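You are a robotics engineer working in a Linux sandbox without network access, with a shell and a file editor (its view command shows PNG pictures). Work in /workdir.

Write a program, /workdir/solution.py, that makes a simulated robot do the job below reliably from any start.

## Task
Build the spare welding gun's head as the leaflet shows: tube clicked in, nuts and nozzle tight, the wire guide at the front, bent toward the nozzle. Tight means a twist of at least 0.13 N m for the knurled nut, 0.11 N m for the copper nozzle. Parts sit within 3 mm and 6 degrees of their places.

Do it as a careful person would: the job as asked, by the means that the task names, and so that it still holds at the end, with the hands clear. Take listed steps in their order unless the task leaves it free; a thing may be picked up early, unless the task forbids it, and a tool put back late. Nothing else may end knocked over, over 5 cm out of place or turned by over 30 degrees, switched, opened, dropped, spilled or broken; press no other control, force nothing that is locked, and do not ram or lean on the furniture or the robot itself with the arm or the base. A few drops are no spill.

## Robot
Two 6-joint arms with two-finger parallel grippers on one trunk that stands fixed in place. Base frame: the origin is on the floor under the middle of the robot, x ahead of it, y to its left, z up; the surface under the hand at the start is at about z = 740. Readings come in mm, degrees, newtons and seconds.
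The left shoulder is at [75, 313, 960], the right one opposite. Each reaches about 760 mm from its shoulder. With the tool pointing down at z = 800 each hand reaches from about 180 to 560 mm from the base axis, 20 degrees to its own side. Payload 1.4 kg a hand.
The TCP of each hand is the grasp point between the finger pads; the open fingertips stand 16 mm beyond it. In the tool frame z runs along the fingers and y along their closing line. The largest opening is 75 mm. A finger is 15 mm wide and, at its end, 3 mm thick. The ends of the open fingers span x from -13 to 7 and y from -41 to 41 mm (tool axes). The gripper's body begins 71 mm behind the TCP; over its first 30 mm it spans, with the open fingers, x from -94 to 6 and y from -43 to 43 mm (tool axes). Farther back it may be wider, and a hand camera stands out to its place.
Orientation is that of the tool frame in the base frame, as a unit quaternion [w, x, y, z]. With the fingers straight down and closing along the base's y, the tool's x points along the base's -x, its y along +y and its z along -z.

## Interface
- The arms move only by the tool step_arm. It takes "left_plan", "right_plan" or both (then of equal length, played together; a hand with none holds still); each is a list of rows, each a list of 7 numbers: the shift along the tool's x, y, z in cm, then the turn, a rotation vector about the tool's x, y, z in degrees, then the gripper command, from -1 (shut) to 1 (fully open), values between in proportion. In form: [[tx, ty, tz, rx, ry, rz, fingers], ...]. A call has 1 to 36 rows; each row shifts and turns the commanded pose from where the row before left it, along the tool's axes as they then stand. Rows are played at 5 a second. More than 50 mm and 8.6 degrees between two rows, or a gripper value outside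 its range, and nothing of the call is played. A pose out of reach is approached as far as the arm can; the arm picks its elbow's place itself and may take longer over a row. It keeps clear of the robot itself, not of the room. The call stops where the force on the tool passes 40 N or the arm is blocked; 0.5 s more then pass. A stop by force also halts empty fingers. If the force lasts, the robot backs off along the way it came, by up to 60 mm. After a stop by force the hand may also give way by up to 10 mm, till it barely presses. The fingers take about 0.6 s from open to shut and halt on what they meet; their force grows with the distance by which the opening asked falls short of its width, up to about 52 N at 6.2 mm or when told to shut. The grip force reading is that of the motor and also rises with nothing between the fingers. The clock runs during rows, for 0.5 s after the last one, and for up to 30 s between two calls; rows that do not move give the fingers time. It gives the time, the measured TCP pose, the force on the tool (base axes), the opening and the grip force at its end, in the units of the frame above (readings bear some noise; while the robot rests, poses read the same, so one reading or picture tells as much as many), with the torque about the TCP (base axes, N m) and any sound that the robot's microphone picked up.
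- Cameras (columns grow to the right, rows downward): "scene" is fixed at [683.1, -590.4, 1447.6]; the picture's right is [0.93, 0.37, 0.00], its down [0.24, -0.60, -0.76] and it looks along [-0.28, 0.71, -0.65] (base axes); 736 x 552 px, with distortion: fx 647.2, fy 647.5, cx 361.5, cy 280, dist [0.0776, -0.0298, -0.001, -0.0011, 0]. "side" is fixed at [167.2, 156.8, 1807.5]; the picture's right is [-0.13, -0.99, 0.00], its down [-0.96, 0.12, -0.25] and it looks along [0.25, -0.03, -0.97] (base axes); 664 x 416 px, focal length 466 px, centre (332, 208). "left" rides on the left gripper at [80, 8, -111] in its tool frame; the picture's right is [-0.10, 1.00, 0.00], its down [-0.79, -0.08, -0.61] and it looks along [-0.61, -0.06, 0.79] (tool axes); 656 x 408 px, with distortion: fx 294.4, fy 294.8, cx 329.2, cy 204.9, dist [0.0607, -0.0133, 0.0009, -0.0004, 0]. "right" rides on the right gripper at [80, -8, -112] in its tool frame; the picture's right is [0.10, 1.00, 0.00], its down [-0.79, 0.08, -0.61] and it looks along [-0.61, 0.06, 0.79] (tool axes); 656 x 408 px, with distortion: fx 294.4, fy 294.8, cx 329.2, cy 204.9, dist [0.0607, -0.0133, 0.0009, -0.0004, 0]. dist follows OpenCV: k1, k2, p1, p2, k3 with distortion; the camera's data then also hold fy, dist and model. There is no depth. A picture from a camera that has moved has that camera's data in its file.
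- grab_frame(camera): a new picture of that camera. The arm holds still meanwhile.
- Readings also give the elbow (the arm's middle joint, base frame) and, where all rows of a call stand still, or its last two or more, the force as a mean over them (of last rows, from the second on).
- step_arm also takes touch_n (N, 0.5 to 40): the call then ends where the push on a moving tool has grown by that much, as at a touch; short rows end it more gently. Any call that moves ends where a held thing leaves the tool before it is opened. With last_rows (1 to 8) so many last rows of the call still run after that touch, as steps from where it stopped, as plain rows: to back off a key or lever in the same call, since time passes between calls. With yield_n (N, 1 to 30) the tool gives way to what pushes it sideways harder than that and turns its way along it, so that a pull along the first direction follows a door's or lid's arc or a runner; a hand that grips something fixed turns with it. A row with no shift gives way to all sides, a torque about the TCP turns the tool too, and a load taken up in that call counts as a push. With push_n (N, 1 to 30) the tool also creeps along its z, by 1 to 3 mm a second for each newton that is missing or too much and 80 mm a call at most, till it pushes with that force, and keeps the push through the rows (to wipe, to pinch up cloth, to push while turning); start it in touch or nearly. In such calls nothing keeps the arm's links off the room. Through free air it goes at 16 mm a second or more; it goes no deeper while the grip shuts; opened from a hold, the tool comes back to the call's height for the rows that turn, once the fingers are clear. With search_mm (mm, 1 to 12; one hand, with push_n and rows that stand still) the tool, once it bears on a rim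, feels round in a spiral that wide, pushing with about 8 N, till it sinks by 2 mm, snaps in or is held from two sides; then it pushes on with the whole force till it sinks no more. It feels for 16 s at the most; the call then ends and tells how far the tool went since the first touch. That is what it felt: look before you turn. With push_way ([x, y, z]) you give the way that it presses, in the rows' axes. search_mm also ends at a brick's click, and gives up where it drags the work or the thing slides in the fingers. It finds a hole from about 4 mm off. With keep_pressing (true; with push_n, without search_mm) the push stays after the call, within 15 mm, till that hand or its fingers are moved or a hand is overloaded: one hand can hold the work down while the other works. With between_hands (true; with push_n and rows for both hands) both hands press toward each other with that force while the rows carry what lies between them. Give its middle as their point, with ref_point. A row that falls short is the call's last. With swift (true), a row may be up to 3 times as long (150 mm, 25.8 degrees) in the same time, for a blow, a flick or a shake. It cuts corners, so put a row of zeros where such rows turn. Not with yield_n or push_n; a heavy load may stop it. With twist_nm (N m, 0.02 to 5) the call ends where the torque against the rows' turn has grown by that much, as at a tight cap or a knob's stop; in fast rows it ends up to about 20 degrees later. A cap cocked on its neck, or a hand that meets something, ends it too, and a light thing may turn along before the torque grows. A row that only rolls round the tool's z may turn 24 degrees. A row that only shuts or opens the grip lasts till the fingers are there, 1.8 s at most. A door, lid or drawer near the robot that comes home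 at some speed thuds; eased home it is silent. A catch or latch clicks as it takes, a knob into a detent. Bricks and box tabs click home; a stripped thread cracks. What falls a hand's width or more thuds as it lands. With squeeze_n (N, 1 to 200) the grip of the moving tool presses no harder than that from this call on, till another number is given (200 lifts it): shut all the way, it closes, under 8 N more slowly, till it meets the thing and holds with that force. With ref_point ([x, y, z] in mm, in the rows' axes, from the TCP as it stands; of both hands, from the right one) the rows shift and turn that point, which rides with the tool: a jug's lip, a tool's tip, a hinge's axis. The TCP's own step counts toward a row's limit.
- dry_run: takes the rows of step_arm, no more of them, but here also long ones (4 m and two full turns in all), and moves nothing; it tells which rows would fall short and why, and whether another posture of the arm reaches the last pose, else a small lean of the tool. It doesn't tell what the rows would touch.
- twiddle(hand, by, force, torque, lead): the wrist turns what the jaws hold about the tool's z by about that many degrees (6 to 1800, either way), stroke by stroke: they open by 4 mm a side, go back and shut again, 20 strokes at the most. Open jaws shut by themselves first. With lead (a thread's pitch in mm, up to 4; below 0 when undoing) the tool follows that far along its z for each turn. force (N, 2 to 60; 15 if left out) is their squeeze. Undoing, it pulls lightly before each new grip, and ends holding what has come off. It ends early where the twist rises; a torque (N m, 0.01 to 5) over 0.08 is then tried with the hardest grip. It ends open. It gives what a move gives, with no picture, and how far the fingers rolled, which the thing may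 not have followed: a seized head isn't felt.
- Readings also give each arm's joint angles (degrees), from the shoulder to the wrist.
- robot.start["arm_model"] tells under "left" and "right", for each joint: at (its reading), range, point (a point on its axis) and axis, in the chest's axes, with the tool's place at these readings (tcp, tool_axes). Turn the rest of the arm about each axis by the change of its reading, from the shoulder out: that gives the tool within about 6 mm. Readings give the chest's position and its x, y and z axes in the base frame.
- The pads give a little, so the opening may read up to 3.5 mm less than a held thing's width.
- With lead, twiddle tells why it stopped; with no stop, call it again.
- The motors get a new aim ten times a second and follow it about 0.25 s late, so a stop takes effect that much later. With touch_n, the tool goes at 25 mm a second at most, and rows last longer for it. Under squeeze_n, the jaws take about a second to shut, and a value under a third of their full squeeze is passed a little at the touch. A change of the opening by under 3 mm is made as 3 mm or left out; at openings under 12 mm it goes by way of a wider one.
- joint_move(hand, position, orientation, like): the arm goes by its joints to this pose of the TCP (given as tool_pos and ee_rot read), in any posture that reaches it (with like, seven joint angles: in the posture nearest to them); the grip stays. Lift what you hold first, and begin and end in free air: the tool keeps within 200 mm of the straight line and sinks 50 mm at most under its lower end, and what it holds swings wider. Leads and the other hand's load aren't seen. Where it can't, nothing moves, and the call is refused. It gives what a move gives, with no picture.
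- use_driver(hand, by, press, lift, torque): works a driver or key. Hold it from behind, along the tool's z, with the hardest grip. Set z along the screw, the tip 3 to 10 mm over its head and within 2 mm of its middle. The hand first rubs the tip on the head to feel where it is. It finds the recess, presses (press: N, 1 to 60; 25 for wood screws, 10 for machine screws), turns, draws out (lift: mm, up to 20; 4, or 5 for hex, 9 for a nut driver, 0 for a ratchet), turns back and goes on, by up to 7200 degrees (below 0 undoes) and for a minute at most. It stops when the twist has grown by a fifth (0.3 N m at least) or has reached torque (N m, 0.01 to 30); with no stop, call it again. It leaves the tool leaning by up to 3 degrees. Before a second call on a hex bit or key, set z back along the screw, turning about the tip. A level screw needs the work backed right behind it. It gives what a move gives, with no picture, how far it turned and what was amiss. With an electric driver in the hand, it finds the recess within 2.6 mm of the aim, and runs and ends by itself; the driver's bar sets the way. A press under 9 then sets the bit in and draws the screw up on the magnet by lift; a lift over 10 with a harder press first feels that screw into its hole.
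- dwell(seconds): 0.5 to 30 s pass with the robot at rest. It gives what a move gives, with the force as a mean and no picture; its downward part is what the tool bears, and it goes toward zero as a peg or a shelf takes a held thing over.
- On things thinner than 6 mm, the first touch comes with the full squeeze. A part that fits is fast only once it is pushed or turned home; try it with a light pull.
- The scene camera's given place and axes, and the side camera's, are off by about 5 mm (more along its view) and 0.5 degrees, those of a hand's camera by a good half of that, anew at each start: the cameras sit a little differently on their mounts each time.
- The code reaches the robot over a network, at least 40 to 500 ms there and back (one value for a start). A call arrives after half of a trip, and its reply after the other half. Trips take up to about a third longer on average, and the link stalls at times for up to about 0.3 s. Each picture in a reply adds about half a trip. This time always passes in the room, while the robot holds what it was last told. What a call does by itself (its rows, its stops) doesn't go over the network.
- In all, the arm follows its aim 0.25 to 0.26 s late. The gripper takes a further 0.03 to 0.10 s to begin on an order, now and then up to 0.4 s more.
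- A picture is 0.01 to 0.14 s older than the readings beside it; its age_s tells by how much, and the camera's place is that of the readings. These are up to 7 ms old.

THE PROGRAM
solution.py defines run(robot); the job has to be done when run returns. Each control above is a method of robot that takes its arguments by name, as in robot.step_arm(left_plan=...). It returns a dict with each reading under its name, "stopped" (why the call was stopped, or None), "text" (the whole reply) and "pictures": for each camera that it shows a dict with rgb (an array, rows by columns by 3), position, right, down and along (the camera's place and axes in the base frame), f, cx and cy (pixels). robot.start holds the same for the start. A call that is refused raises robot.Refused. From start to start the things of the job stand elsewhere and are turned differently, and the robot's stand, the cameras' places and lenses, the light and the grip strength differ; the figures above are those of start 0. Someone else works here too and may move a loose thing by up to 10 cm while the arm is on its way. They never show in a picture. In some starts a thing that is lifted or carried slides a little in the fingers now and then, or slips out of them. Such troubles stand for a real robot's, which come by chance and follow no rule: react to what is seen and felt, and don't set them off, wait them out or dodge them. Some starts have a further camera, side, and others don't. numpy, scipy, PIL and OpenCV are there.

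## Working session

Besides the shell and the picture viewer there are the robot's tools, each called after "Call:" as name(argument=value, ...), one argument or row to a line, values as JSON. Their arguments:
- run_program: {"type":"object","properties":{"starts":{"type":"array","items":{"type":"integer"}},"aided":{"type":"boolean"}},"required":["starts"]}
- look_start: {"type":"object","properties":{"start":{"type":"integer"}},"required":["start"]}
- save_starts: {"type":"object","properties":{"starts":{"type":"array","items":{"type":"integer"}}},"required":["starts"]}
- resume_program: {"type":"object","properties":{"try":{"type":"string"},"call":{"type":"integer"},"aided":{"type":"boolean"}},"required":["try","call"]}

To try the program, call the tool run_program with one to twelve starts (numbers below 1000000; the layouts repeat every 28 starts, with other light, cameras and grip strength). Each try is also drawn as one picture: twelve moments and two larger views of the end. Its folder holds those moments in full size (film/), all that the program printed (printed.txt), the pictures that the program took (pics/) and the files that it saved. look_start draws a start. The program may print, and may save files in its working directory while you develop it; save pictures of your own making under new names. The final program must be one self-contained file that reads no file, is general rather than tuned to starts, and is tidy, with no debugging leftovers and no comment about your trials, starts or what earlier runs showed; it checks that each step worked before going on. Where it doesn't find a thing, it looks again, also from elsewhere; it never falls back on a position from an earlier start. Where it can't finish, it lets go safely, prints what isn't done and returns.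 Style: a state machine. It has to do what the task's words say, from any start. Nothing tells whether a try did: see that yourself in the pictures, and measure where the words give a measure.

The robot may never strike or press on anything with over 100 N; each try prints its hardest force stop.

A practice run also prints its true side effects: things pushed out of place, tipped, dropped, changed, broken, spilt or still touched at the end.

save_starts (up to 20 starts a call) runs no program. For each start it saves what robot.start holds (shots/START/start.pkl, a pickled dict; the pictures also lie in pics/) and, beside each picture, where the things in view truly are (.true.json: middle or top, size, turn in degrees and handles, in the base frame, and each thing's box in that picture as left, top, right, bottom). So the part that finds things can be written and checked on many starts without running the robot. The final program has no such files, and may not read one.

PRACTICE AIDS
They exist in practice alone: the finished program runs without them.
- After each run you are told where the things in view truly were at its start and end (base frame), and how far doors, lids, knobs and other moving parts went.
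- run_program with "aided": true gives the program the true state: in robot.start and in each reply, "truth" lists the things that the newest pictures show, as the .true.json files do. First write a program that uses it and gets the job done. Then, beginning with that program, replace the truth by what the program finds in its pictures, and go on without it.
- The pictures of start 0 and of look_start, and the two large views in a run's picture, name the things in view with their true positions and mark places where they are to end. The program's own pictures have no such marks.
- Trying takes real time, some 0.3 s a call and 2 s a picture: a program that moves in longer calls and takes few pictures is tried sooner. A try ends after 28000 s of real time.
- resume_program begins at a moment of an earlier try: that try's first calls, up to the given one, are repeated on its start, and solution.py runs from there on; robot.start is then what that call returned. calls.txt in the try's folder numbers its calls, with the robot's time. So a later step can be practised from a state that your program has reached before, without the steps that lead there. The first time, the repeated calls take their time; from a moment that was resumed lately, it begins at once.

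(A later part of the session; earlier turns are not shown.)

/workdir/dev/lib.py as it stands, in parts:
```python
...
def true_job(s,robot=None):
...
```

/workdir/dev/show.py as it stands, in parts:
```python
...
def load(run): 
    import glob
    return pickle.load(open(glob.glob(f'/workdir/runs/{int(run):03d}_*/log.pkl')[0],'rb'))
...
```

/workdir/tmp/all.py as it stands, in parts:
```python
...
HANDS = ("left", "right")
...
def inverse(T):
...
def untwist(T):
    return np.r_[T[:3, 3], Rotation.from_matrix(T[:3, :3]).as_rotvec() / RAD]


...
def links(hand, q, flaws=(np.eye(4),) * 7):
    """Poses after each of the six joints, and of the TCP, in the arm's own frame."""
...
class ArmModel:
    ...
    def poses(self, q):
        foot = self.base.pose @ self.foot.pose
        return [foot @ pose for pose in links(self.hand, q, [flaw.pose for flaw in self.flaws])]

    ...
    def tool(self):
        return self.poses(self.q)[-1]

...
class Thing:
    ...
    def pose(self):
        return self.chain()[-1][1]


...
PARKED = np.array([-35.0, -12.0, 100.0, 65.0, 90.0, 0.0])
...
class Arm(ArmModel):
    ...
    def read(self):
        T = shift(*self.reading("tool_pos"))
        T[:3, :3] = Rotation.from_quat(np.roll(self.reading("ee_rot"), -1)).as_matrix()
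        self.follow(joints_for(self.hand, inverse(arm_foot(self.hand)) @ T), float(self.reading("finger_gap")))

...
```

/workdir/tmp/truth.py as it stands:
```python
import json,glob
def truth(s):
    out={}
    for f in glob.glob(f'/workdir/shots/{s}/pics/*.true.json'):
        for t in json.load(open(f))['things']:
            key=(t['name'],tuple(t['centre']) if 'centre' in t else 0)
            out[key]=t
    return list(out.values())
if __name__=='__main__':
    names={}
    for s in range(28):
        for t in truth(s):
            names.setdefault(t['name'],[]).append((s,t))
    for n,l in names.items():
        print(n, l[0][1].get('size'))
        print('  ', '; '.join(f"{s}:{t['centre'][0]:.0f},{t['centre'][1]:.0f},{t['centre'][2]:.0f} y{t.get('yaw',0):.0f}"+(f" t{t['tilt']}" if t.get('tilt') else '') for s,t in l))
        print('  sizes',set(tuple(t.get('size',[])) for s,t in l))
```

```bash
cd /workdir; cat dev/ledge.py; cat dev/mock.py; cat dev/lg.py; ls dev; ls runs | tail -20
```

```text
def _lower(self,floor,ledge=0):
    rng=np.random.default_rng(int(abs(self.arm.q[0])*1000)); arm=self.arm
    near=sorted(range(4),key=lambda k:DIAGONALS[k]@(self.move.goal[:2,3]-arm.home[:2]))
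    for trial in range(20):
        bias=rng.normal(0,[.6,.6,.3]); sp=rng.normal(0,.5,2)
        off=(3,7)[trial%2]; tilt=(2.5,3.5,4.5)[trial%3]; k=rng.integers(4); c=DIAGONALS[near[k]]
        def st(h,c,off,tilt,yaw=0): return (h,sp+off*c,bias+[-tilt*c[1],tilt*c[0],yaw])
        h0=self.offset[2]
        self.slide(st(h0,c,off,tilt),st(ledge-8,c,off,tilt),pace=3,spin=2)
        rot=untwist(self.part.pose@inverse(self.move.goal))[3:]
        res=[self.offset[2]-ledge]; F=arm.reading('wrist_force')[2]
        for n in range(8):
            if res[-1]<-2.5: break
            c=DIAGONALS[near[(k+n)%4]]
            self.slide(*[st(ledge-7,c,off,t,y) for t,y in ((1.5,0),(2.2,1),(3,-1),(3.8,1),(4.6,-1),(5.4,1))],pace=5,spin=1.2)
            res.append(self.offset[2]-ledge)
        say(f"LEDGE off {off} tilt {tilt} corner {k} h0 {h0-ledge:.1f} rot {f1(rot)} F {F} res {f1(res)}")
        h=ledge+1
        for n in range(5):
            self.slide((h,),pace=5)
            if self.offset[2]>ledge+1.5: break
            h+=max(2,ledge+3-self.offset[2])
        if self.offset[2]>ledge+7.5: self.enter(self.part.rise,7)
    raise SystemExit
Fitting.lower=_lower
def run(robot):
    job=Job(robot)
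    try: drive(job,job.survey)
    except SystemExit: pass
exec(open('/workdir/dev/lib.py').read())
os.chdir('/workdir/tmp'); exec(open('/workdir/dev/devtail.py').read().replace("open('trace.txt','w')","open(f'trace{sys.argv[1]}.txt','w')").replace('_register()\n\n','\n'))
def checkpoint(*a): pass
def dump(): pass
class Mock:
    class Refused(Exception): pass
    def __init__(s,st):
        s.start=start(st); s.r={k:v for k,v in s.start.items() if k!='pictures'}; s.T={}; s.t=0; s.turned=0
        for h in HANDS:
            T=shift(*s.r[h+'_tool_pos']); T[:3,:3]=Rotation.from_quat(np.roll(s.r[h+'_ee_rot'],-1)).as_matrix(); s.T[h]=T
    def step_arm(s,**kw):
        h='left' if 'left_plan' in kw else 'right'; rows=np.array(kw[h+'_plan']); T=s.T[h]; stop=None; text=''; job=s.job
        assert 1<=len(rows)<=36 and (norm(rows[:,:3])<=5).all() and (norm(rows[:,3:6])<=8.6).all(), rows
        if 'twist_nm' in kw:
            s.turned+=1
            if s.turned>2: rows=rows[:2]; stop='the torque grew'
        elif not job.todo or job.part.kind not in TIGHT or job.arm.load: s.turned=0
        for r in rows: T=T@twist(r[:6]*[10,10,10,1,1,1])
        if 'search_mm' in kw: T=shift(z=-min(job.part.pose[2,3]-job.part.goal[2,3],20))@T; stop='sank'; text='heard: snap'
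        s.T[h]=T; s.t+=len(rows)*.2+.9; gap=(rows[-1,6]+1)/2*75
        if gap<1: gap=(job.move.width if s.state!='screw' else 20)-1
        s.r.update({h+'_tool_pos':T[:3,3],h+'_ee_rot':np.roll(Rotation.from_matrix(T[:3,:3]).as_quat(),1),h+'_finger_gap':gap,'t':s.t,'stopped':stop,'text':text})
        return dict(s.r)
Room.view=lambda self,arm: DEV['views'].append(dict(fits=[]))
Lookout.refresh=lambda self,v,loose=True: self.parts
Lookout.sight=lambda self,arm: True
def _insp(self,arm,part,goal): part.node.pose=goal; return np.zeros(6)
Lookout.inspect=_insp
Fitting.note=lambda *a: None
Arm.give=lambda self,q: 0*q
for st in map(int,sys.argv[1:]):
    m=Mock(st); job=m.job=true_job(st,m); say('=====',st)
    def until(job,name): m.state=name; return False
    import io,contextlib
    b=io.StringIO()
    with contextlib.redirect_stdout(b): drive(job,job.next_part,until)
    print(st,[l for l in b.getvalue().split('\n') if l and 'is in its place' not in l],flush=True)
import pickle,sys,glob,re
L=pickle.load(open(glob.glob(f'/workdir/runs/{int(sys.argv[1]):03d}_start{sys.argv[2]}/log.pkl')[0],'rb'))
import numpy as np; np.set_printoptions(precision=1,suppress=True,linewidth=200)
h=sys.argv[3]; i=['left','right'].index(h)
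for e in L:
    if int(sys.argv[4])<=e['call']<=int(sys.argv[5]):
        g=lambda k: (re.search(h+'_'+k+r': (.*)',e['text']) or [0,''])[1]
        print(e['call'],e['name'][:4],{k:v for k,v in e['kw'].items() if k!='push_way'} or '',e['tool'][i][:3,3],'q',e['q'][i],'F',g('wrist_force'),'gap',g('finger_gap'),g('finger_force'))
a1.py
a2.py
a3.py
base.py
c1.py
c2.py
c3.py
c4.py
c5.py
c6.py
c7.py
devtail.py
e1.py
e2.py
e3.py
f1.py
f2.py
fr1.py
fr2.py
full.py
geo.py
k1.py
k2.py
k3.py
k4.py
kinfit.py
l1.py
l2.py
l3.py
ledge.py
lg.py
lib.py
mk.sh
mock.py
n1.py
n2.py
n3.py
n4.py
n5.py
n6.py
p1.py
p2.py
p3.py
s1.py
show.py
t1.py
t2.py
t3.py
vis0.py
w1.py
w2.py
w3.py
w4.py
x1.py
x2.py
x3.py
x4.py
x5.py
x6.py
x7.py
020_start0
021_start0
022_start0
023_start0
024_start0
025_start0
026_start0
027_start0
028_start0
029_start0
030_start0
031_start0
032_start0
032_start14
033_start0
033_start14
033_start21
033_start3
033_start4
033_start9
```

```bash
cd /workdir; cat dev/lib.py; cat runs/032_start0/trace.txt | tail -80
```

```text
import glob,sys,pickle,time,os
_src=''.join(open(f).read() for f in sorted(glob.glob('/workdir/src/*.py')))
open('/workdir/tmp/all.py','w').write(_src)
exec(compile(_src,'/workdir/tmp/all.py','exec'))
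sys.path[:0]=['/workdir/tmp','/workdir/dev']
from truth import truth
from show import load,tile,crop,plot
np.set_printoptions(precision=2,suppress=True,linewidth=200)
def start(s): return pickle.load(open(f'/workdir/shots/{s}/start.pkl','rb'))
def overlay(pic,items,f=3,box=None,pad=12):
    P=[pic.edge_model(sh,M)[0] for sh,M in items]; A=np.vstack(P)
    if box is None:
        if not len(A): return pic.rgb[::-1,::-1].copy()
        lo=np.maximum(A.min(0)-pad,0).astype(int); hi=np.minimum(A.max(0)+pad,pic.size).astype(int)
    else: lo=np.array(box[:2]); hi=np.array(box[2:])
    if f>20: f=f/max(hi-lo)
    im=cv2.resize(pic.rgb[lo[1]:hi[1],lo[0]:hi[0]],None,fx=f,fy=f,interpolation=cv2.INTER_CUBIC)
    for u in A: cv2.circle(im,tuple(np.round(((u-lo+.5)*f-.5)*16).astype(int)),14,(255,0,255),-1,cv2.LINE_AA,4)
    return np.ascontiguousarray(im[::-1,::-1])
def views(run,st='*'): return pickle.load(open(glob.glob(f'/workdir/runs/{int(run):03d}_start{st}/views.pkl')[0],'rb'))
SH={t.name:t.shape for t in parts_in_order()}; SH.update(gun=gun_shape(),leaflet=leaflet_shape(),block=block_shape(),stand=stand_shape())
def vshow(V,idx,n=3,scale=.66,box=None,names=None,marks=True):
    ims=[]
    for i in idx:
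        v=V[i]; p=Picture(v['data']); items=[(SH[f[0]],f[1]) for f in v['fits'] if marks and (names is None or f[0] in names)]
        im=overlay(p,items or [(OPEN_JAWS,shift(z=-500))],scale,box=box or (0,0,656,408)); cv2.putText(im,f"{i} {v['hand'][0]}",(2,14),0,.5,(0,255,255),1); ims.append(im)
    tile(ims,n)
PAL=dict(green=(0,200,0),blue=(0,80,255),red=(255,0,0),copper=(255,130,0),brass=(255,255,0),grey=(150,200,255),dark=(160,0,160),wood=(70,70,70))
def cmap(p):
    im=sum(p.colours[c][...,None]*np.array(v) for c,v in PAL.items()); im=np.maximum(im,p.colours['white'][...,None]*255)
    return np.clip(im,0,255).astype(np.uint8)[::-1,::-1]
def load_ck(path):
    class U(pickle.Unpickler):
        def find_class(self,m,n): return globals()[n] if m=='soldev' else super().find_class(m,n)
    return U(open(path,'rb')).load()[0]
def gun_in_base(s):
    T=truth(s); tube=[t for t in T if t['name']=='scale tube']; wire=[t for t in T if t['name']=='wire guide']
    t=tube[0]; G=shift(t['centre'][0],t['centre'][1],740)@turn(2,t['yaw'])
    return G@shift(-250,15,0)
class Fake:
    def __init__(s,st): s.start=start(st)
def true_job(s,robot=None):
    job=Job(robot or Fake(s)); room=job.room; G=gun_in_base(s); room.base.pose=inverse(G); L=job.lookout; L.gun.known=True
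    T=truth(s); used=[]
    for part in L.parts:
        t=[t for t in T if t['name']==part.name and t not in used][0]; used.append(t)
        R=turn(2,t['yaw'])@turn(0,t['tilt'] if t['tilt']>20 else 0); c=part.shape.corners; mid=(c.min(0)+c.max(0))/2
        P=inverse(G)@shift(*t['centre'])@R@shift(*-mid)
        if part.kind not in('tube','wire'): P=shift(z=-part.shape.height(P))@P
        L.put(part,P,0,0); L.ground.append(P[:2,3].copy())
    L.put(L.block,shift(250,20),0,0)
    L.put(L.leaflet,shift(50,max(200,max(p.pose[1,3] for p in L.parts)+65)),0,0)
    return job
  [362] stroke 0.1 -> 120 False calls 3 gap 18.2 M 0.08 F [1.3 -1.4 0.4] off [-0.9 0.1 0.8]
  [365] stroke 0.1 -> 120 False calls 3 gap 18.2 M -0.03 F [-6.9 2.7 -0.9] off [0.6 -0.7 0.6]
  [368] stroke 0.1 -> 120 False calls 3 gap 17.9 M -0.02 F [-5.3 1.3 0.8] off [-0.7 -0.4 1.7]
  [371] stroke 0.1 -> 120 False calls 3 gap 17.9 M 0.07 F [2.1 -2.5 0.2] off [-0.7 0.2 1.5]
  [375] stroke 0.1 -> 120 False calls 4 gap 17.9 M -0.02 F [-8.1 2.4 0.5] off [0.0 -0.2 0.7]
  [378] stroke 0.1 -> 120 False calls 3 gap 17.9 M 0.08 F [-2.0 -0.1 -0.1] off [-0.2 -0.1 -0.0]
  [381] stroke 0.1 -> 120 False calls 3 gap 17.9 M 0.1 F [-0.1 -0.5 -0.6] off [-0.4 0.0 0.6]
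  [384] stroke 0.1 -> 120 False calls 3 gap 17.9 M 0.02 F [-3.7 0.1 0.5] off [-1.0 -0.1 0.5]
  [387] stroke 0.1 -> 120 False calls 3 gap 17.9 M 0.02 F [-4.7 1.0 -0.3] off [-0.4 0.0 0.7]
  [390] stroke 0.1 -> 120 False calls 3 gap 17.9 M 0.01 F [2.1 -0.7 -0.2] off [0.8 -0.3 1.3]
  [394] stroke 0.1 -> 120 False calls 4 gap 17.9 M 0.06 F [3.9 -1.9 1.3] off [1.2 -0.4 1.0]
  [397] stroke 0.1 -> 120 False calls 3 gap 17.9 M 0.0 F [-3.7 -0.2 -0.1] off [-0.7 -0.1 -0.5]
   [400] stopped: stopped in row 18 (left hand): the held thing left the tool (c=m)
[400] TROUBLE the hand was stopped while turning the knurled nut
[400] t=736 RECOVER knurled nut
[402] t=740 CHECK knurled nut
  inspect [0.1 -0.1 -0.6 -0.4 -0.3 -0.0] v66 knur q0.81 c0.91 n80 [498.0, 94.0, 889.0] yaw 92.0 tilt 0 z [879.0, 900.0]
== checkpoint 5s call 403 t=739.7 real=1092
[403] t=740 SCREW knurled nut
  screwing left arc 120.0 tilt 25 tip 16.4
[409] TROUBLE the knurled nut is not between the fingers
[409] t=751 RECOVER knurled nut
[411] t=754 CHECK knurled nut
  inspect [0.2 -0.2 -0.5 0.1 0.1 -0.0] v68 knur q0.77 c0.95 n80 [498.0, 94.0, 889.0] yaw 88.0 tilt 0 z [879.0, 900.0]
== checkpoint 5s call 412 t=754.5 real=1116
[412] t=754 SCREW knurled nut
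  screwing left arc 120.0 tilt 25 tip 16.4
   [419] stopped: stopped in row 9 (left hand): the torque grew by the amount asked (c=m)
  [419] stroke 0.1 -> 53 True calls 2 gap 17.9 M -0.06 F [0.3 -1.3 0.8] off [-0.8 -0.0 -1.3]
[421] TROUBLE the knurled nut is not between the fingers
[421] t=771 RECOVER knurled nut
[423] t=774 CHECK knurled nut
  inspect [0.1 -0.1 -0.7 0.2 -0.1 -0.0] v70 knur q0.78 c0.95 n79 [498.0, 94.0, 889.0] yaw 52.0 tilt 0 z [879.0, 900.0]
== checkpoint 5s call 424 t=774.3 real=1159
[424] t=774 SCREW knurled nut
  screwing left arc 120.0 tilt 25 tip 16.4
[430] TROUBLE the knurled nut is not between the fingers
[430] t=782 RECOVER knurled nut
[432] t=786 CHECK knurled nut
  inspect [0.1 -0.1 -0.7 0.1 -0.2 -0.0] v72 knur q0.78 c0.94 n80 [498.0, 94.0, 889.0] yaw 52.0 tilt 0 z [879.0, 900.0]
== checkpoint 5s call 433 t=785.5 real=1182
[433] t=786 SCREW knurled nut
  screwing left arc 120.0 tilt 25 tip 16.4
   [441] stopped: stopped in row 3 (left hand): the torque grew by the amount asked (c=m)
  [441] stroke 0.1 -> 7 True calls 2 gap 18.2 M -0.09 F [-3.3 1.9 -1.4] off [-0.6 -0.3 -2.4]
[443] TROUBLE the knurled nut is not between the fingers
[443] t=798 RECOVER knurled nut
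[445] t=801 CHECK knurled nut
  inspect [0.1 -0.0 -0.7 0.0 -0.1 -0.0] v74 knur q0.74 c0.96 n78 [498.0, 94.0, 889.0] yaw 41.0 tilt 0 z [879.0, 900.0]
== checkpoint 5s call 446 t=800.8 real=1211
[446] t=801 SCREW knurled nut
  screwing left arc 120.0 tilt 25 tip 16.4
   [454] stopped: stopped in row 3 (left hand): the torque grew by the amount asked (c=m)
  [454] stroke 0.1 -> 5 True calls 3 gap 17.9 M -0.13 F [-2.4 1.7 -2.1] off [-0.5 -0.7 -1.3]
   [458] stopped: stopped in row 4 (left hand): the torque grew by the amount asked (c=m)
  [458] stroke 0.2 -> 11 True calls 4 gap 17.9 M -0.12 F [-1.3 1.7 -1.5] off [-1.0 1.4 -0.1]
[461] TROUBLE the knurled nut is not between the fingers
[461] t=818 RECOVER knurled nut
[463] t=822 CHECK knurled nut
  inspect [0.0 0.0 -0.7 0.0 0.1 -0.0] v76 knur q0.77 c0.95 n79 [498.0, 94.0, 889.0] yaw 35.0 tilt 0 z [879.0, 900.0]
== checkpoint 5s call 464 t=821.9 real=1238
[464] t=822 SCREW knurled nut
  screwing left arc 120.0 tilt 25 tip 16.4
[471] TROUBLE the knurled nut is not between the fingers
[471] t=831 RECOVER knurled nut
[473] t=834 CHECK knurled nut
  inspect [0.0 -0.0 -0.9 0.1 0.1 -0.0] v78 knur q0.77 c0.94 n80 [498.0, 94.0, 889.0] yaw 35.0 tilt 0 z [879.0, 900.0]
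== checkpoint 5s call 474 t=834.4 real=1253
[474] t=834 SCREW knurled nut
  screwing left arc 120.0 tilt 25 tip 16.4
[481] TROUBLE the knurled nut is not between the fingers
[481] t=843 RECOVER knurled nut
[483] t=846 CHECK knurled nut
  inspect [0.0 -0.0 -0.9 0.1 -0.1 -0.0] v80 knur q0.77 c0.94 n80 [498.0, 94.0, 889.0] yaw 35.0 tilt 0 z [879.0, 900.0]
== checkpoint 5s call 484 t=846.5 real=1268
[484] t=846 SCREW knurled nut
  screwing left arc 120.0 tilt 25 tip 16.4
[490] TROUBLE the knurled nut is not between the fingers
[490] t=854 GIVE_UP knurled nut
[490] t=854 FINISH knurled nut
```

View /workdir/start0/pics/000_scene.png

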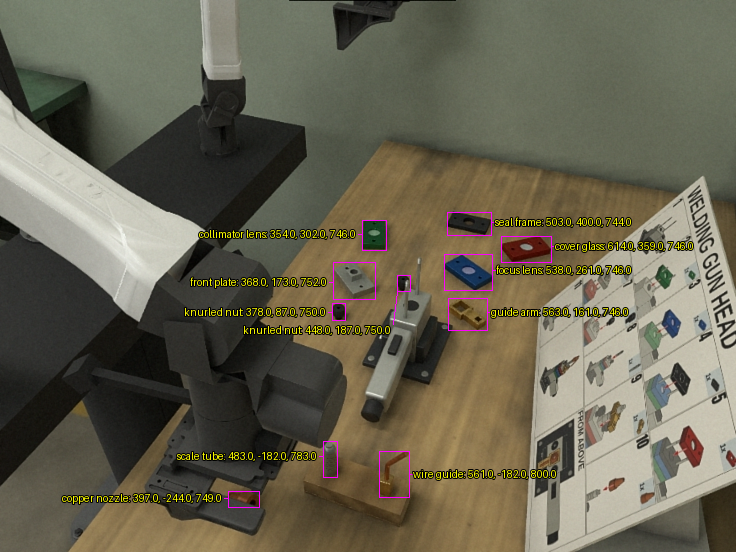

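```bash
cd /workdir; cat > tmp/q1.py <<'E'
import re,glob,collections
S=collections.defaultdict(list)
for f in glob.glob('runs/033*/trace.txt'):
    for l in open(f):
        m=re.match(r'LEDGE off (\d) tilt (\S+) corner (\d).*res \[(.*)\]',l)
        if m:
            r=[float(x) for x in m[4].split()]
            for k in (('off',m[1]),('tilt',m[2]),('corner',m[3]),('ot',m[1],m[2])): S[k].append((r[0]<-2.5,r[-1]<-2.5))
for k in sorted(S): print(k,len(S[k]),sum(a for a,b in S[k]),sum(b for a,b in S[k]))
E
python tmp/q1.py
python - <<'E'
import pickle,glob
for f in glob.glob('/workdir/runs/032*/log.pkl'):
    for e in pickle.load(open(f,'rb')):
        if 'search_mm' in e['kw']: print(f,e['call'],[l for l in e['text'].split('\n') if not l.startswith(('left_','right_','chest'))])
E
cat > tmp/q2.py <<'E'
exec(open('/workdir/dev/lib.py').read())
for s in range(28):
    j=true_job(s); P=np.array([p.pose[:3,3] for p in j.lookout.parts]); B=j.room.base.pose
    print(s,'parts x',P[:,0].min().round(),P[:,0].max().round(),'y',P[:,1].min().round(),P[:,1].max().round(),'left hand',j.room.arms[0].tool[:3,3].round(),'right',j.room.arms[1].tool[:3,3].round(),'parked',j.room.arms[0].poses(PARKED)[-1][:3,3].round())
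E
python tmp/q2.py
```

```text
('corner', '0') 25 16 24
('corner', '1') 27 18 26
('corner', '2') 21 10 18
('corner', '3') 27 14 20
('off', '3') 50 25 41
('off', '7') 50 33 47
('ot', '3', '2.5') 20 11 18
('ot', '3', '3.5') 15 7 13
('ot', '3', '4.5') 15 7 10
('ot', '7', '2.5') 15 10 15
('ot', '7', '3.5') 20 14 18
('ot', '7', '4.5') 15 9 14
('tilt', '2.5') 35 21 33
('tilt', '3.5') 35 21 31
('tilt', '4.5') 30 16 24
/workdir/runs/032_start14/log.pkl 304 ['t: 546.8', "right joints allow a turn about the tool's z of: [150.0, -80.0]", 'the right tool went since the first touch: [0.4, 0.3, -0.8]']
/workdir/runs/032_start0/log.pkl 331 ['t: 516.4', "left joints allow a turn about the tool's z of: [60.0, -180.0]", 'the left tool went since the first touch: [0.1, -0.1, -2.0]']
0 parts x -332.0 329.0 y -144.0 116.0 left hand [-427. -268.  283.] right [368. -99. 144.] parked [-391. -210.  313.]
1 parts x -384.0 250.0 y -139.0 118.0 left hand [-140. -249.  284.] right [ 467. -277.  283.] parked [-441. -260.  313.]
2 parts x -344.0 250.0 y -141.0 113.0 left hand [-400. -244.  277.] right [ 163. -241.  284.] parked [-391. -210.  313.]
3 parts x -299.0 339.0 y -177.0 120.0 left hand [-447. -241.  282.] right [ 107. -239.  284.] parked [-441. -210.  313.]
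4 parts x -354.0 307.0 y -126.0 128.0 left hand [-138.  -39.  283.] right [ 410. -433.  144.] parked [-203.   30.  313.]
5 parts x -353.0 250.0 y -184.0 153.0 left hand [-196. -251.  284.] right [  61. -197.  284.] parked [-541. -210.  313.]
6 parts x -293.0 250.0 y -184.0 128.0 left hand [ -53. -233.  284.] right [ 179. -203.  285.] parked [-441. -210.  313.]
7 parts x -286.0 250.0 y -216.0 117.0 left hand [-452. -245.  281.] right [  99. -237.  284.] parked [-441. -210.  313.]
8 parts x -267.0 250.0 y -210.0 185.0 left hand [-414. -254.  283.] right [ 164. -242.  284.] parked [-391. -210.  313.]
9 parts x -388.0 379.0 y -182.0 55.0 left hand [-186. -245.  284.] right [  98. -218.  283.] parked [-541. -210.  313.]
10 parts x -294.0 250.0 y -172.0 160.0 left hand [ -85. -244.  283.] right [ 469. -228.  282.] parked [-441. -210.  313.]
11 parts x -235.0 250.0 y -218.0 105.0 left hand [-384. -279.  282.] right [ 243. -265.  284.] parked [-391. -260.  313.]
12 parts x -313.0 321.0 y -178.0 204.0 left hand [-445. -239.  282.] right [ 480. -232.  283.] parked [-441. -210.  313.]
13 parts x -378.0 309.0 y -186.0 131.0 left hand [ -75. -241.  284.] right [ 484. -241.  282.] parked [-441. -210.  313.]
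14 parts x -312.0 250.0 y -151.0 121.0 left hand [-498. -205.  282.] right [  91. -213.  284.] parked [-541. -210.  313.]
15 parts x -294.0 374.0 y -193.0 116.0 left hand [-352. -245.  283.] right [ 569. -229.  282.] parked [-341. -210.  313.]
16 parts x -235.0 358.0 y -173.0 55.0 left hand [ -42. -232.  283.] right [ 499. -250.  283.] parked [-441. -210.  313.]
17 parts x -210.0 250.0 y -197.0 125.0 left hand [ -94. -248.  284.] right [ 193. -214.  284.] parked [-441. -210.  313.]
18 parts x -325.0 250.0 y -178.0 132.0 left hand [-150. -209.  284.] right [ 469. -228.  281.] parked [-441. -210.  313.]
19 parts x -251.0 272.0 y -195.0 103.0 left hand [ -60. -236.  284.] right [ 490. -247.  282.] parked [-441. -210.  313.]
20 parts x -276.0 250.0 y -213.0 114.0 left hand [-504. -208.  282.] right [ 158. -186.  284.] parked [-541. -210.  313.]
21 parts x -283.0 250.0 y -212.0 136.0 left hand [ -86. -202.  284.] right [ 514. -225.  281.] parked [-391. -210.  313.]
22 parts x -353.0 250.0 y -199.0 166.0 left hand [-126. -188.  283.] right [ 419. -100.  144.] parked [-341. -210.  313.]
23 parts x -258.0 250.0 y -199.0 130.0 left hand [-438. -232.  282.] right [ 484. -242.  282.] parked [-441. -210.  313.]
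24 parts x -280.0 288.0 y -167.0 139.0 left hand [-381. -192.  284.] right [ 424. -278.  284.] parked [-541. -210.  313.]
25 parts x -303.0 298.0 y -175.0 138.0 left hand [-128. -188.  284.] right [ 420. -101.  144.] parked [-341. -210.  313.]
26 parts x -297.0 250.0 y -190.0 125.0 left hand [-111. -237.  284.] right [ 110. -196.  284.] parked [-491. -210.  313.]
27 parts x -379.0 257.0 y -208.0 107.0 left hand [-421. -221.  282.] right [ 178. -202.  285.] parked [-441. -210.  313.]
```

```bash
cd /workdir; grep -n -A12 "FIT knurled" runs/032_start0/trace.txt | head -30;  grep -n -A12 "FIT knurled" runs/032_start14/trace.txt | head -30; cat > tmp/q3.py <<'E'
exec(open('/workdir/dev/lib.py').read())
for st,i,a,b in ((0,0,318,345),(14,1,292,318)):
    L=pickle.load(open(f'/workdir/runs/032_start{st}/log.pkl','rb')); h=HANDS[i]
    for e in L:
        if a<=e['call']<=b and e['name']=='step_arm':
            d=untwist(links(h,e['cmd'][i])[-1]@inverse(links(h,e['q'][i])[-1]))
            print(e['call'],e['kw'].keys() and list(e['kw']),'lead',(links(h,e['cmd'][i])[-1]-links(h,e['q'][i])[-1])[:3,3],'dq',e['cmd'][i]-e['q'][i])
E
python tmp/q3.py
```

```text
191:[319] t=481 FIT knurled nut
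192-  [323] hover  off [-1.4 2.0 1.4] rot [0.0 0.0 -0.1] lead [0.4 -1.7 1.2] F [-0.3 0.8 0.5] v60 knur q0.62 c0.98 n55 [500.0, 95.0, 900.0] yaw 58.0 tilt 0 z [890.0, 911.0]
193-  [325] hover  off [-1.3 0.2 1.3] rot [-0.3 0.2 0.1] lead [1.3 -1.9 3.0] F [2.9 -1.2 1.1] v61 knur q0.59 c0.98 n55 [498.0, 95.0, 900.0] yaw 58.0 tilt 1 z [890.0, 911.0]
194-  [327] hover  off [-1.2 -0.2 1.7] rot [-0.2 0.1 0.2] lead [2.0 -1.7 4.5] F [3.7 -0.9 1.0] v62 knur q0.55 c0.97 n54 [498.0, 95.0, 901.0] yaw 58.0 tilt 0 z [890.0, 911.0]
195-  [329] hover  off [0.7 0.6 6.0] rot [0.1 0.1 0.1] lead [1.1 -2.0 2.0] F [5.8 -1.3 1.3] v63 knur q0.61 c0.95 n55 [499.0, 93.0, 905.0] yaw 58.0 tilt 0 z [895.0, 916.0]
196-  [330] land   off [-0.5 -0.2 -4.6] rot [-0.2 0.4 0.2] lead [1.9 -1.7 2.7] F [1.9 -0.4 1.3] 
197-  [331] search off [-2.2 1.6 0.4] rot [0.8 -1.5 0.3] lead [4.5 -3.2 7.0] F [-6.3 1.5 6.3] 
198-  [332] pull   off [-2.2 1.2 1.3] rot [0.4 -1.3 0.3] lead [4.4 -3.4 18.1] F [-7.8 2.4 0.9] 
199-[334] t=522 CHECK knurled nut
200-  inspect [0.1 0.1 3.9 -0.3 -0.2 -0.0] v64 knur q0.76 c0.94 n87 [498.0, 94.0, 894.0] yaw 60.0 tilt 0 z [884.0, 905.0]
201-== checkpoint 5s call 335 t=521.9 real=717
202-[335] t=522 SCREW knurled nut
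203-  screwing left arc 120.0 tilt 25 tip 16.4
168:[294] t=515 FIT knurled nut
169-  [299] hover  off [0.9 -0.6 0.0] rot [-0.5 -0.5 -0.1] lead [-1.8 0.4 2.4] F [2.0 0.7 -0.8] v59 knur q0.76 c0.99 n59 [498.0, -57.0, 899.0] yaw -151.0 tilt 0 z [888.0, 909.0]
170-  [301] hover  off [-0.1 -0.5 4.0] rot [0.1 -0.2 -0.2] lead [-1.6 0.8 1.6] F [-0.3 1.1 -0.4] v60 knur q0.78 c0.98 n59 [498.0, -56.0, 902.0] yaw -151.0 tilt 1 z [892.0, 913.0]
171-  [303] land   off [0.2 -0.5 -4.1] rot [0.2 -0.1 -0.2] lead [-1.7 1.2 -2.5] F [2.5 1.9 1.5] 
172-  [304] search off [0.2 0.6 2.4] rot [-0.4 0.4 0.3] lead [-1.9 -0.1 -0.0] F [-2.9 0.1 9.5] 
173-  [305] pull   off [0.3 0.1 3.1] rot [-0.5 0.4 0.6] lead [-2.1 0.4 11.3] F [-9.0 -2.8 2.1] 
174-[307] t=553 CHECK knurled nut
175-  inspect [-0.2 -0.1 4.2 0.2 -0.4 0.0] v61 knur q0.79 c0.98 n74 [498.0, -56.0, 894.0] yaw -148.0 tilt 0 z [884.0, 905.0]
176-== checkpoint 5s call 308 t=553.2 real=732
177-[308] t=553 SCREW knurled nut
178-  screwing right arc 120.0 tilt 30 tip 15.8
179-  [318] stroke 0.1 -> 120 False calls 3 gap 18.6 M 0.05 F [-2.7 -2.9 -0.2] off [-0.5 -0.8 -0.6]
180-  [323] stroke 0.1 -> 120 False calls 5 gap 18.6 M 0.06 F [-2.4 -2.4 0.5] off [0.0 -0.0 -0.7]
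318 ['squeeze_n'] lead [-1.55  2.33  0.61] dq [-0.02 -0.19  0.13  0.51  0.25 -0.16]
319 dict_keys([]) lead [ 0.7  -0.53  5.86] dq [ 0.12 -0.73 -0.39  0.95  0.27  0.03]
320 dict_keys([]) lead [-0.59 -0.48 -0.74] dq [ 0.12 -0.15  0.42 -0.33  0.16  0.25]
322 dict_keys([]) lead [-1.75 -0.49  1.13] dq [ 0.27 -0.3   0.22  0.09  0.47  0.47]
324 dict_keys([]) lead [-1.95 -1.4   3.07] dq [ 0.31 -0.73  0.57 -0.23  0.26  0.43]
326 dict_keys([]) lead [-1.77 -2.06  4.61] dq [ 0.38 -0.65  0.1   0.13  0.25  0.29]
328 dict_keys([]) lead [-2.05 -1.2   2.04] dq [ 0.3  -0.69  0.72 -0.31  0.24  0.19]
330 dict_keys([]) lead [-1.74 -1.95  2.81] dq [ 0.25 -0.9   0.98 -0.66 -0.11  0.03]
331 ['push_n', 'search_mm', 'push_way'] lead [-3.24 -4.85  6.71] dq [ 1.15  0.84 -3.19  3.31  1.41  0.49]
332 dict_keys([]) lead [-3.44 -4.65 17.96] dq [ 1.12  0.23 -4.64  4.89  1.38  0.48]
333 dict_keys([]) lead [-3.41 -4.71  6.4 ] dq [ 1.13  0.25 -2.04  2.26  1.39  0.49]
334 dict_keys([]) lead [-7.68 -6.04 34.36] dq [ 1.23 -1.58 -5.15  6.1   0.73  0.8 ]
336 dict_keys([]) lead [-9.35 -8.91 30.24] dq [ 1.81 -0.95 -5.25  6.3   1.02  1.28]
338 dict_keys([]) lead [-8.46 -8.57 33.  ] dq [ 1.65 -0.4  -6.81  7.4   0.8   1.14]
339 dict_keys([]) lead [-7.93 -8.45 33.14] dq [ 1.57  0.04 -7.61  7.92  0.73  1.1 ]
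340 dict_keys([]) lead [-8.78 -7.91 28.58] dq [ 1.54  0.38 -7.22  7.67  0.65  1.03]
341 dict_keys([]) lead [-8.98 -8.02 27.36] dq [ 1.53  0.18 -6.61  7.17  0.55  0.91]
342 dict_keys([]) lead [-9.44 -6.54 24.59] dq [ 1.33 -0.25 -5.29  6.51  0.37  0.74]
343 dict_keys([]) lead [-8.28 -6.49 28.29] dq [ 1.22 -0.43 -5.78  6.88  0.23  0.7 ]
344 dict_keys([]) lead [-7.85 -6.3  30.73] dq [ 1.12 -0.74 -5.79  6.82  0.08  0.64]
345 ['squeeze_n'] lead [-7.95 -6.9  30.83] dq [ 1.23 -0.58 -6.09  7.07  0.19  0.75]
292 dict_keys([]) lead [-1.02  1.81 -3.18] dq [ 0.24  0.56 -0.03 -0.58 -0.16  0.51]
293 ['squeeze_n'] lead [-1.42  1.71 -2.48] dq [ 0.3   0.54 -0.23 -0.07 -0.08  0.09]
294 dict_keys([]) lead [0.27 2.52 2.95] dq [ 0.27 -0.44 -0.05 -0.04 -0.04  0.11]
295 dict_keys([]) lead [0.17 2.52 3.15] dq [ 0.23 -0.44 -0.1   0.07 -0.15  0.06]
296 dict_keys([]) lead [ 0.81  1.66 -1.79] dq [ 0.18  0.34 -0.16 -0.28  0.24  0.32]
298 dict_keys([]) lead [0.41 1.79 2.48] dq [ 0.17 -0.33  0.13 -0.39  0.08  0.23]
300 dict_keys([]) lead [0.77 1.59 1.62] dq [ 0.07  0.06 -0.39  0.04 -0.15  0.02]
302 dict_keys([]) lead [ 0.74  1.62 -1.99] dq [ 0.02  0.21  0.17 -0.57 -0.31 -0.04]
303 dict_keys([]) lead [ 1.2   1.79 -2.48] dq [ 0.02  0.35  0.05 -0.6  -0.31 -0.04]
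304 ['push_n', 'search_mm', 'push_way'] lead [-0.1   1.99  0.12] dq [ 0.4  -0.4   0.76 -0.99  0.7   0.5 ]
305 dict_keys([]) lead [ 0.39  1.98 11.44] dq [ 0.41 -0.61 -1.45  1.27  0.87  0.76]
306 dict_keys([]) lead [-0.11  2.    0.13] dq [ 0.44 -0.55  1.03 -1.27  0.84  0.63]
307 dict_keys([]) lead [-7.03 -3.   34.59] dq [ 0.53 -3.76 -1.49  3.9   1.57  0.63]
309 dict_keys([]) lead [-6.93 -2.4  33.09] dq [ 0.59 -3.64 -1.34  3.62  1.6   0.69]
310 dict_keys([]) lead [-12.01   4.33  22.6 ] dq [ 0.94 -2.64 -0.5   2.72 -0.04  0.76]
312 dict_keys([]) lead [-12.81   5.3   25.01] dq [ 1.18 -2.92 -0.6   2.76  0.16  1.23]
313 dict_keys([]) lead [-12.4    5.71  28.33] dq [ 1.3  -3.17 -0.91  2.86  0.49  1.55]
314 dict_keys([]) lead [-13.07   6.35  28.62] dq [ 1.38 -2.97 -1.35  3.29  0.41  1.39]
315 dict_keys([]) lead [-14.04   5.81  19.88] dq [ 1.37 -2.53 -0.22  2.53  0.41  1.45]
316 dict_keys([]) lead [-13.46   4.51  21.21] dq [ 1.18 -2.37 -0.82  3.23  0.28  1.16]
317 ['squeeze_n'] lead [-12.66   5.51  21.71] dq [ 1.34 -2.47 -0.73  2.86  0.58  1.29]
318 ['twist_nm'] lead [-10.46   4.81  22.76] dq [ 1.36 -0.82 -3.83  5.79  0.81  2.3 ]
```

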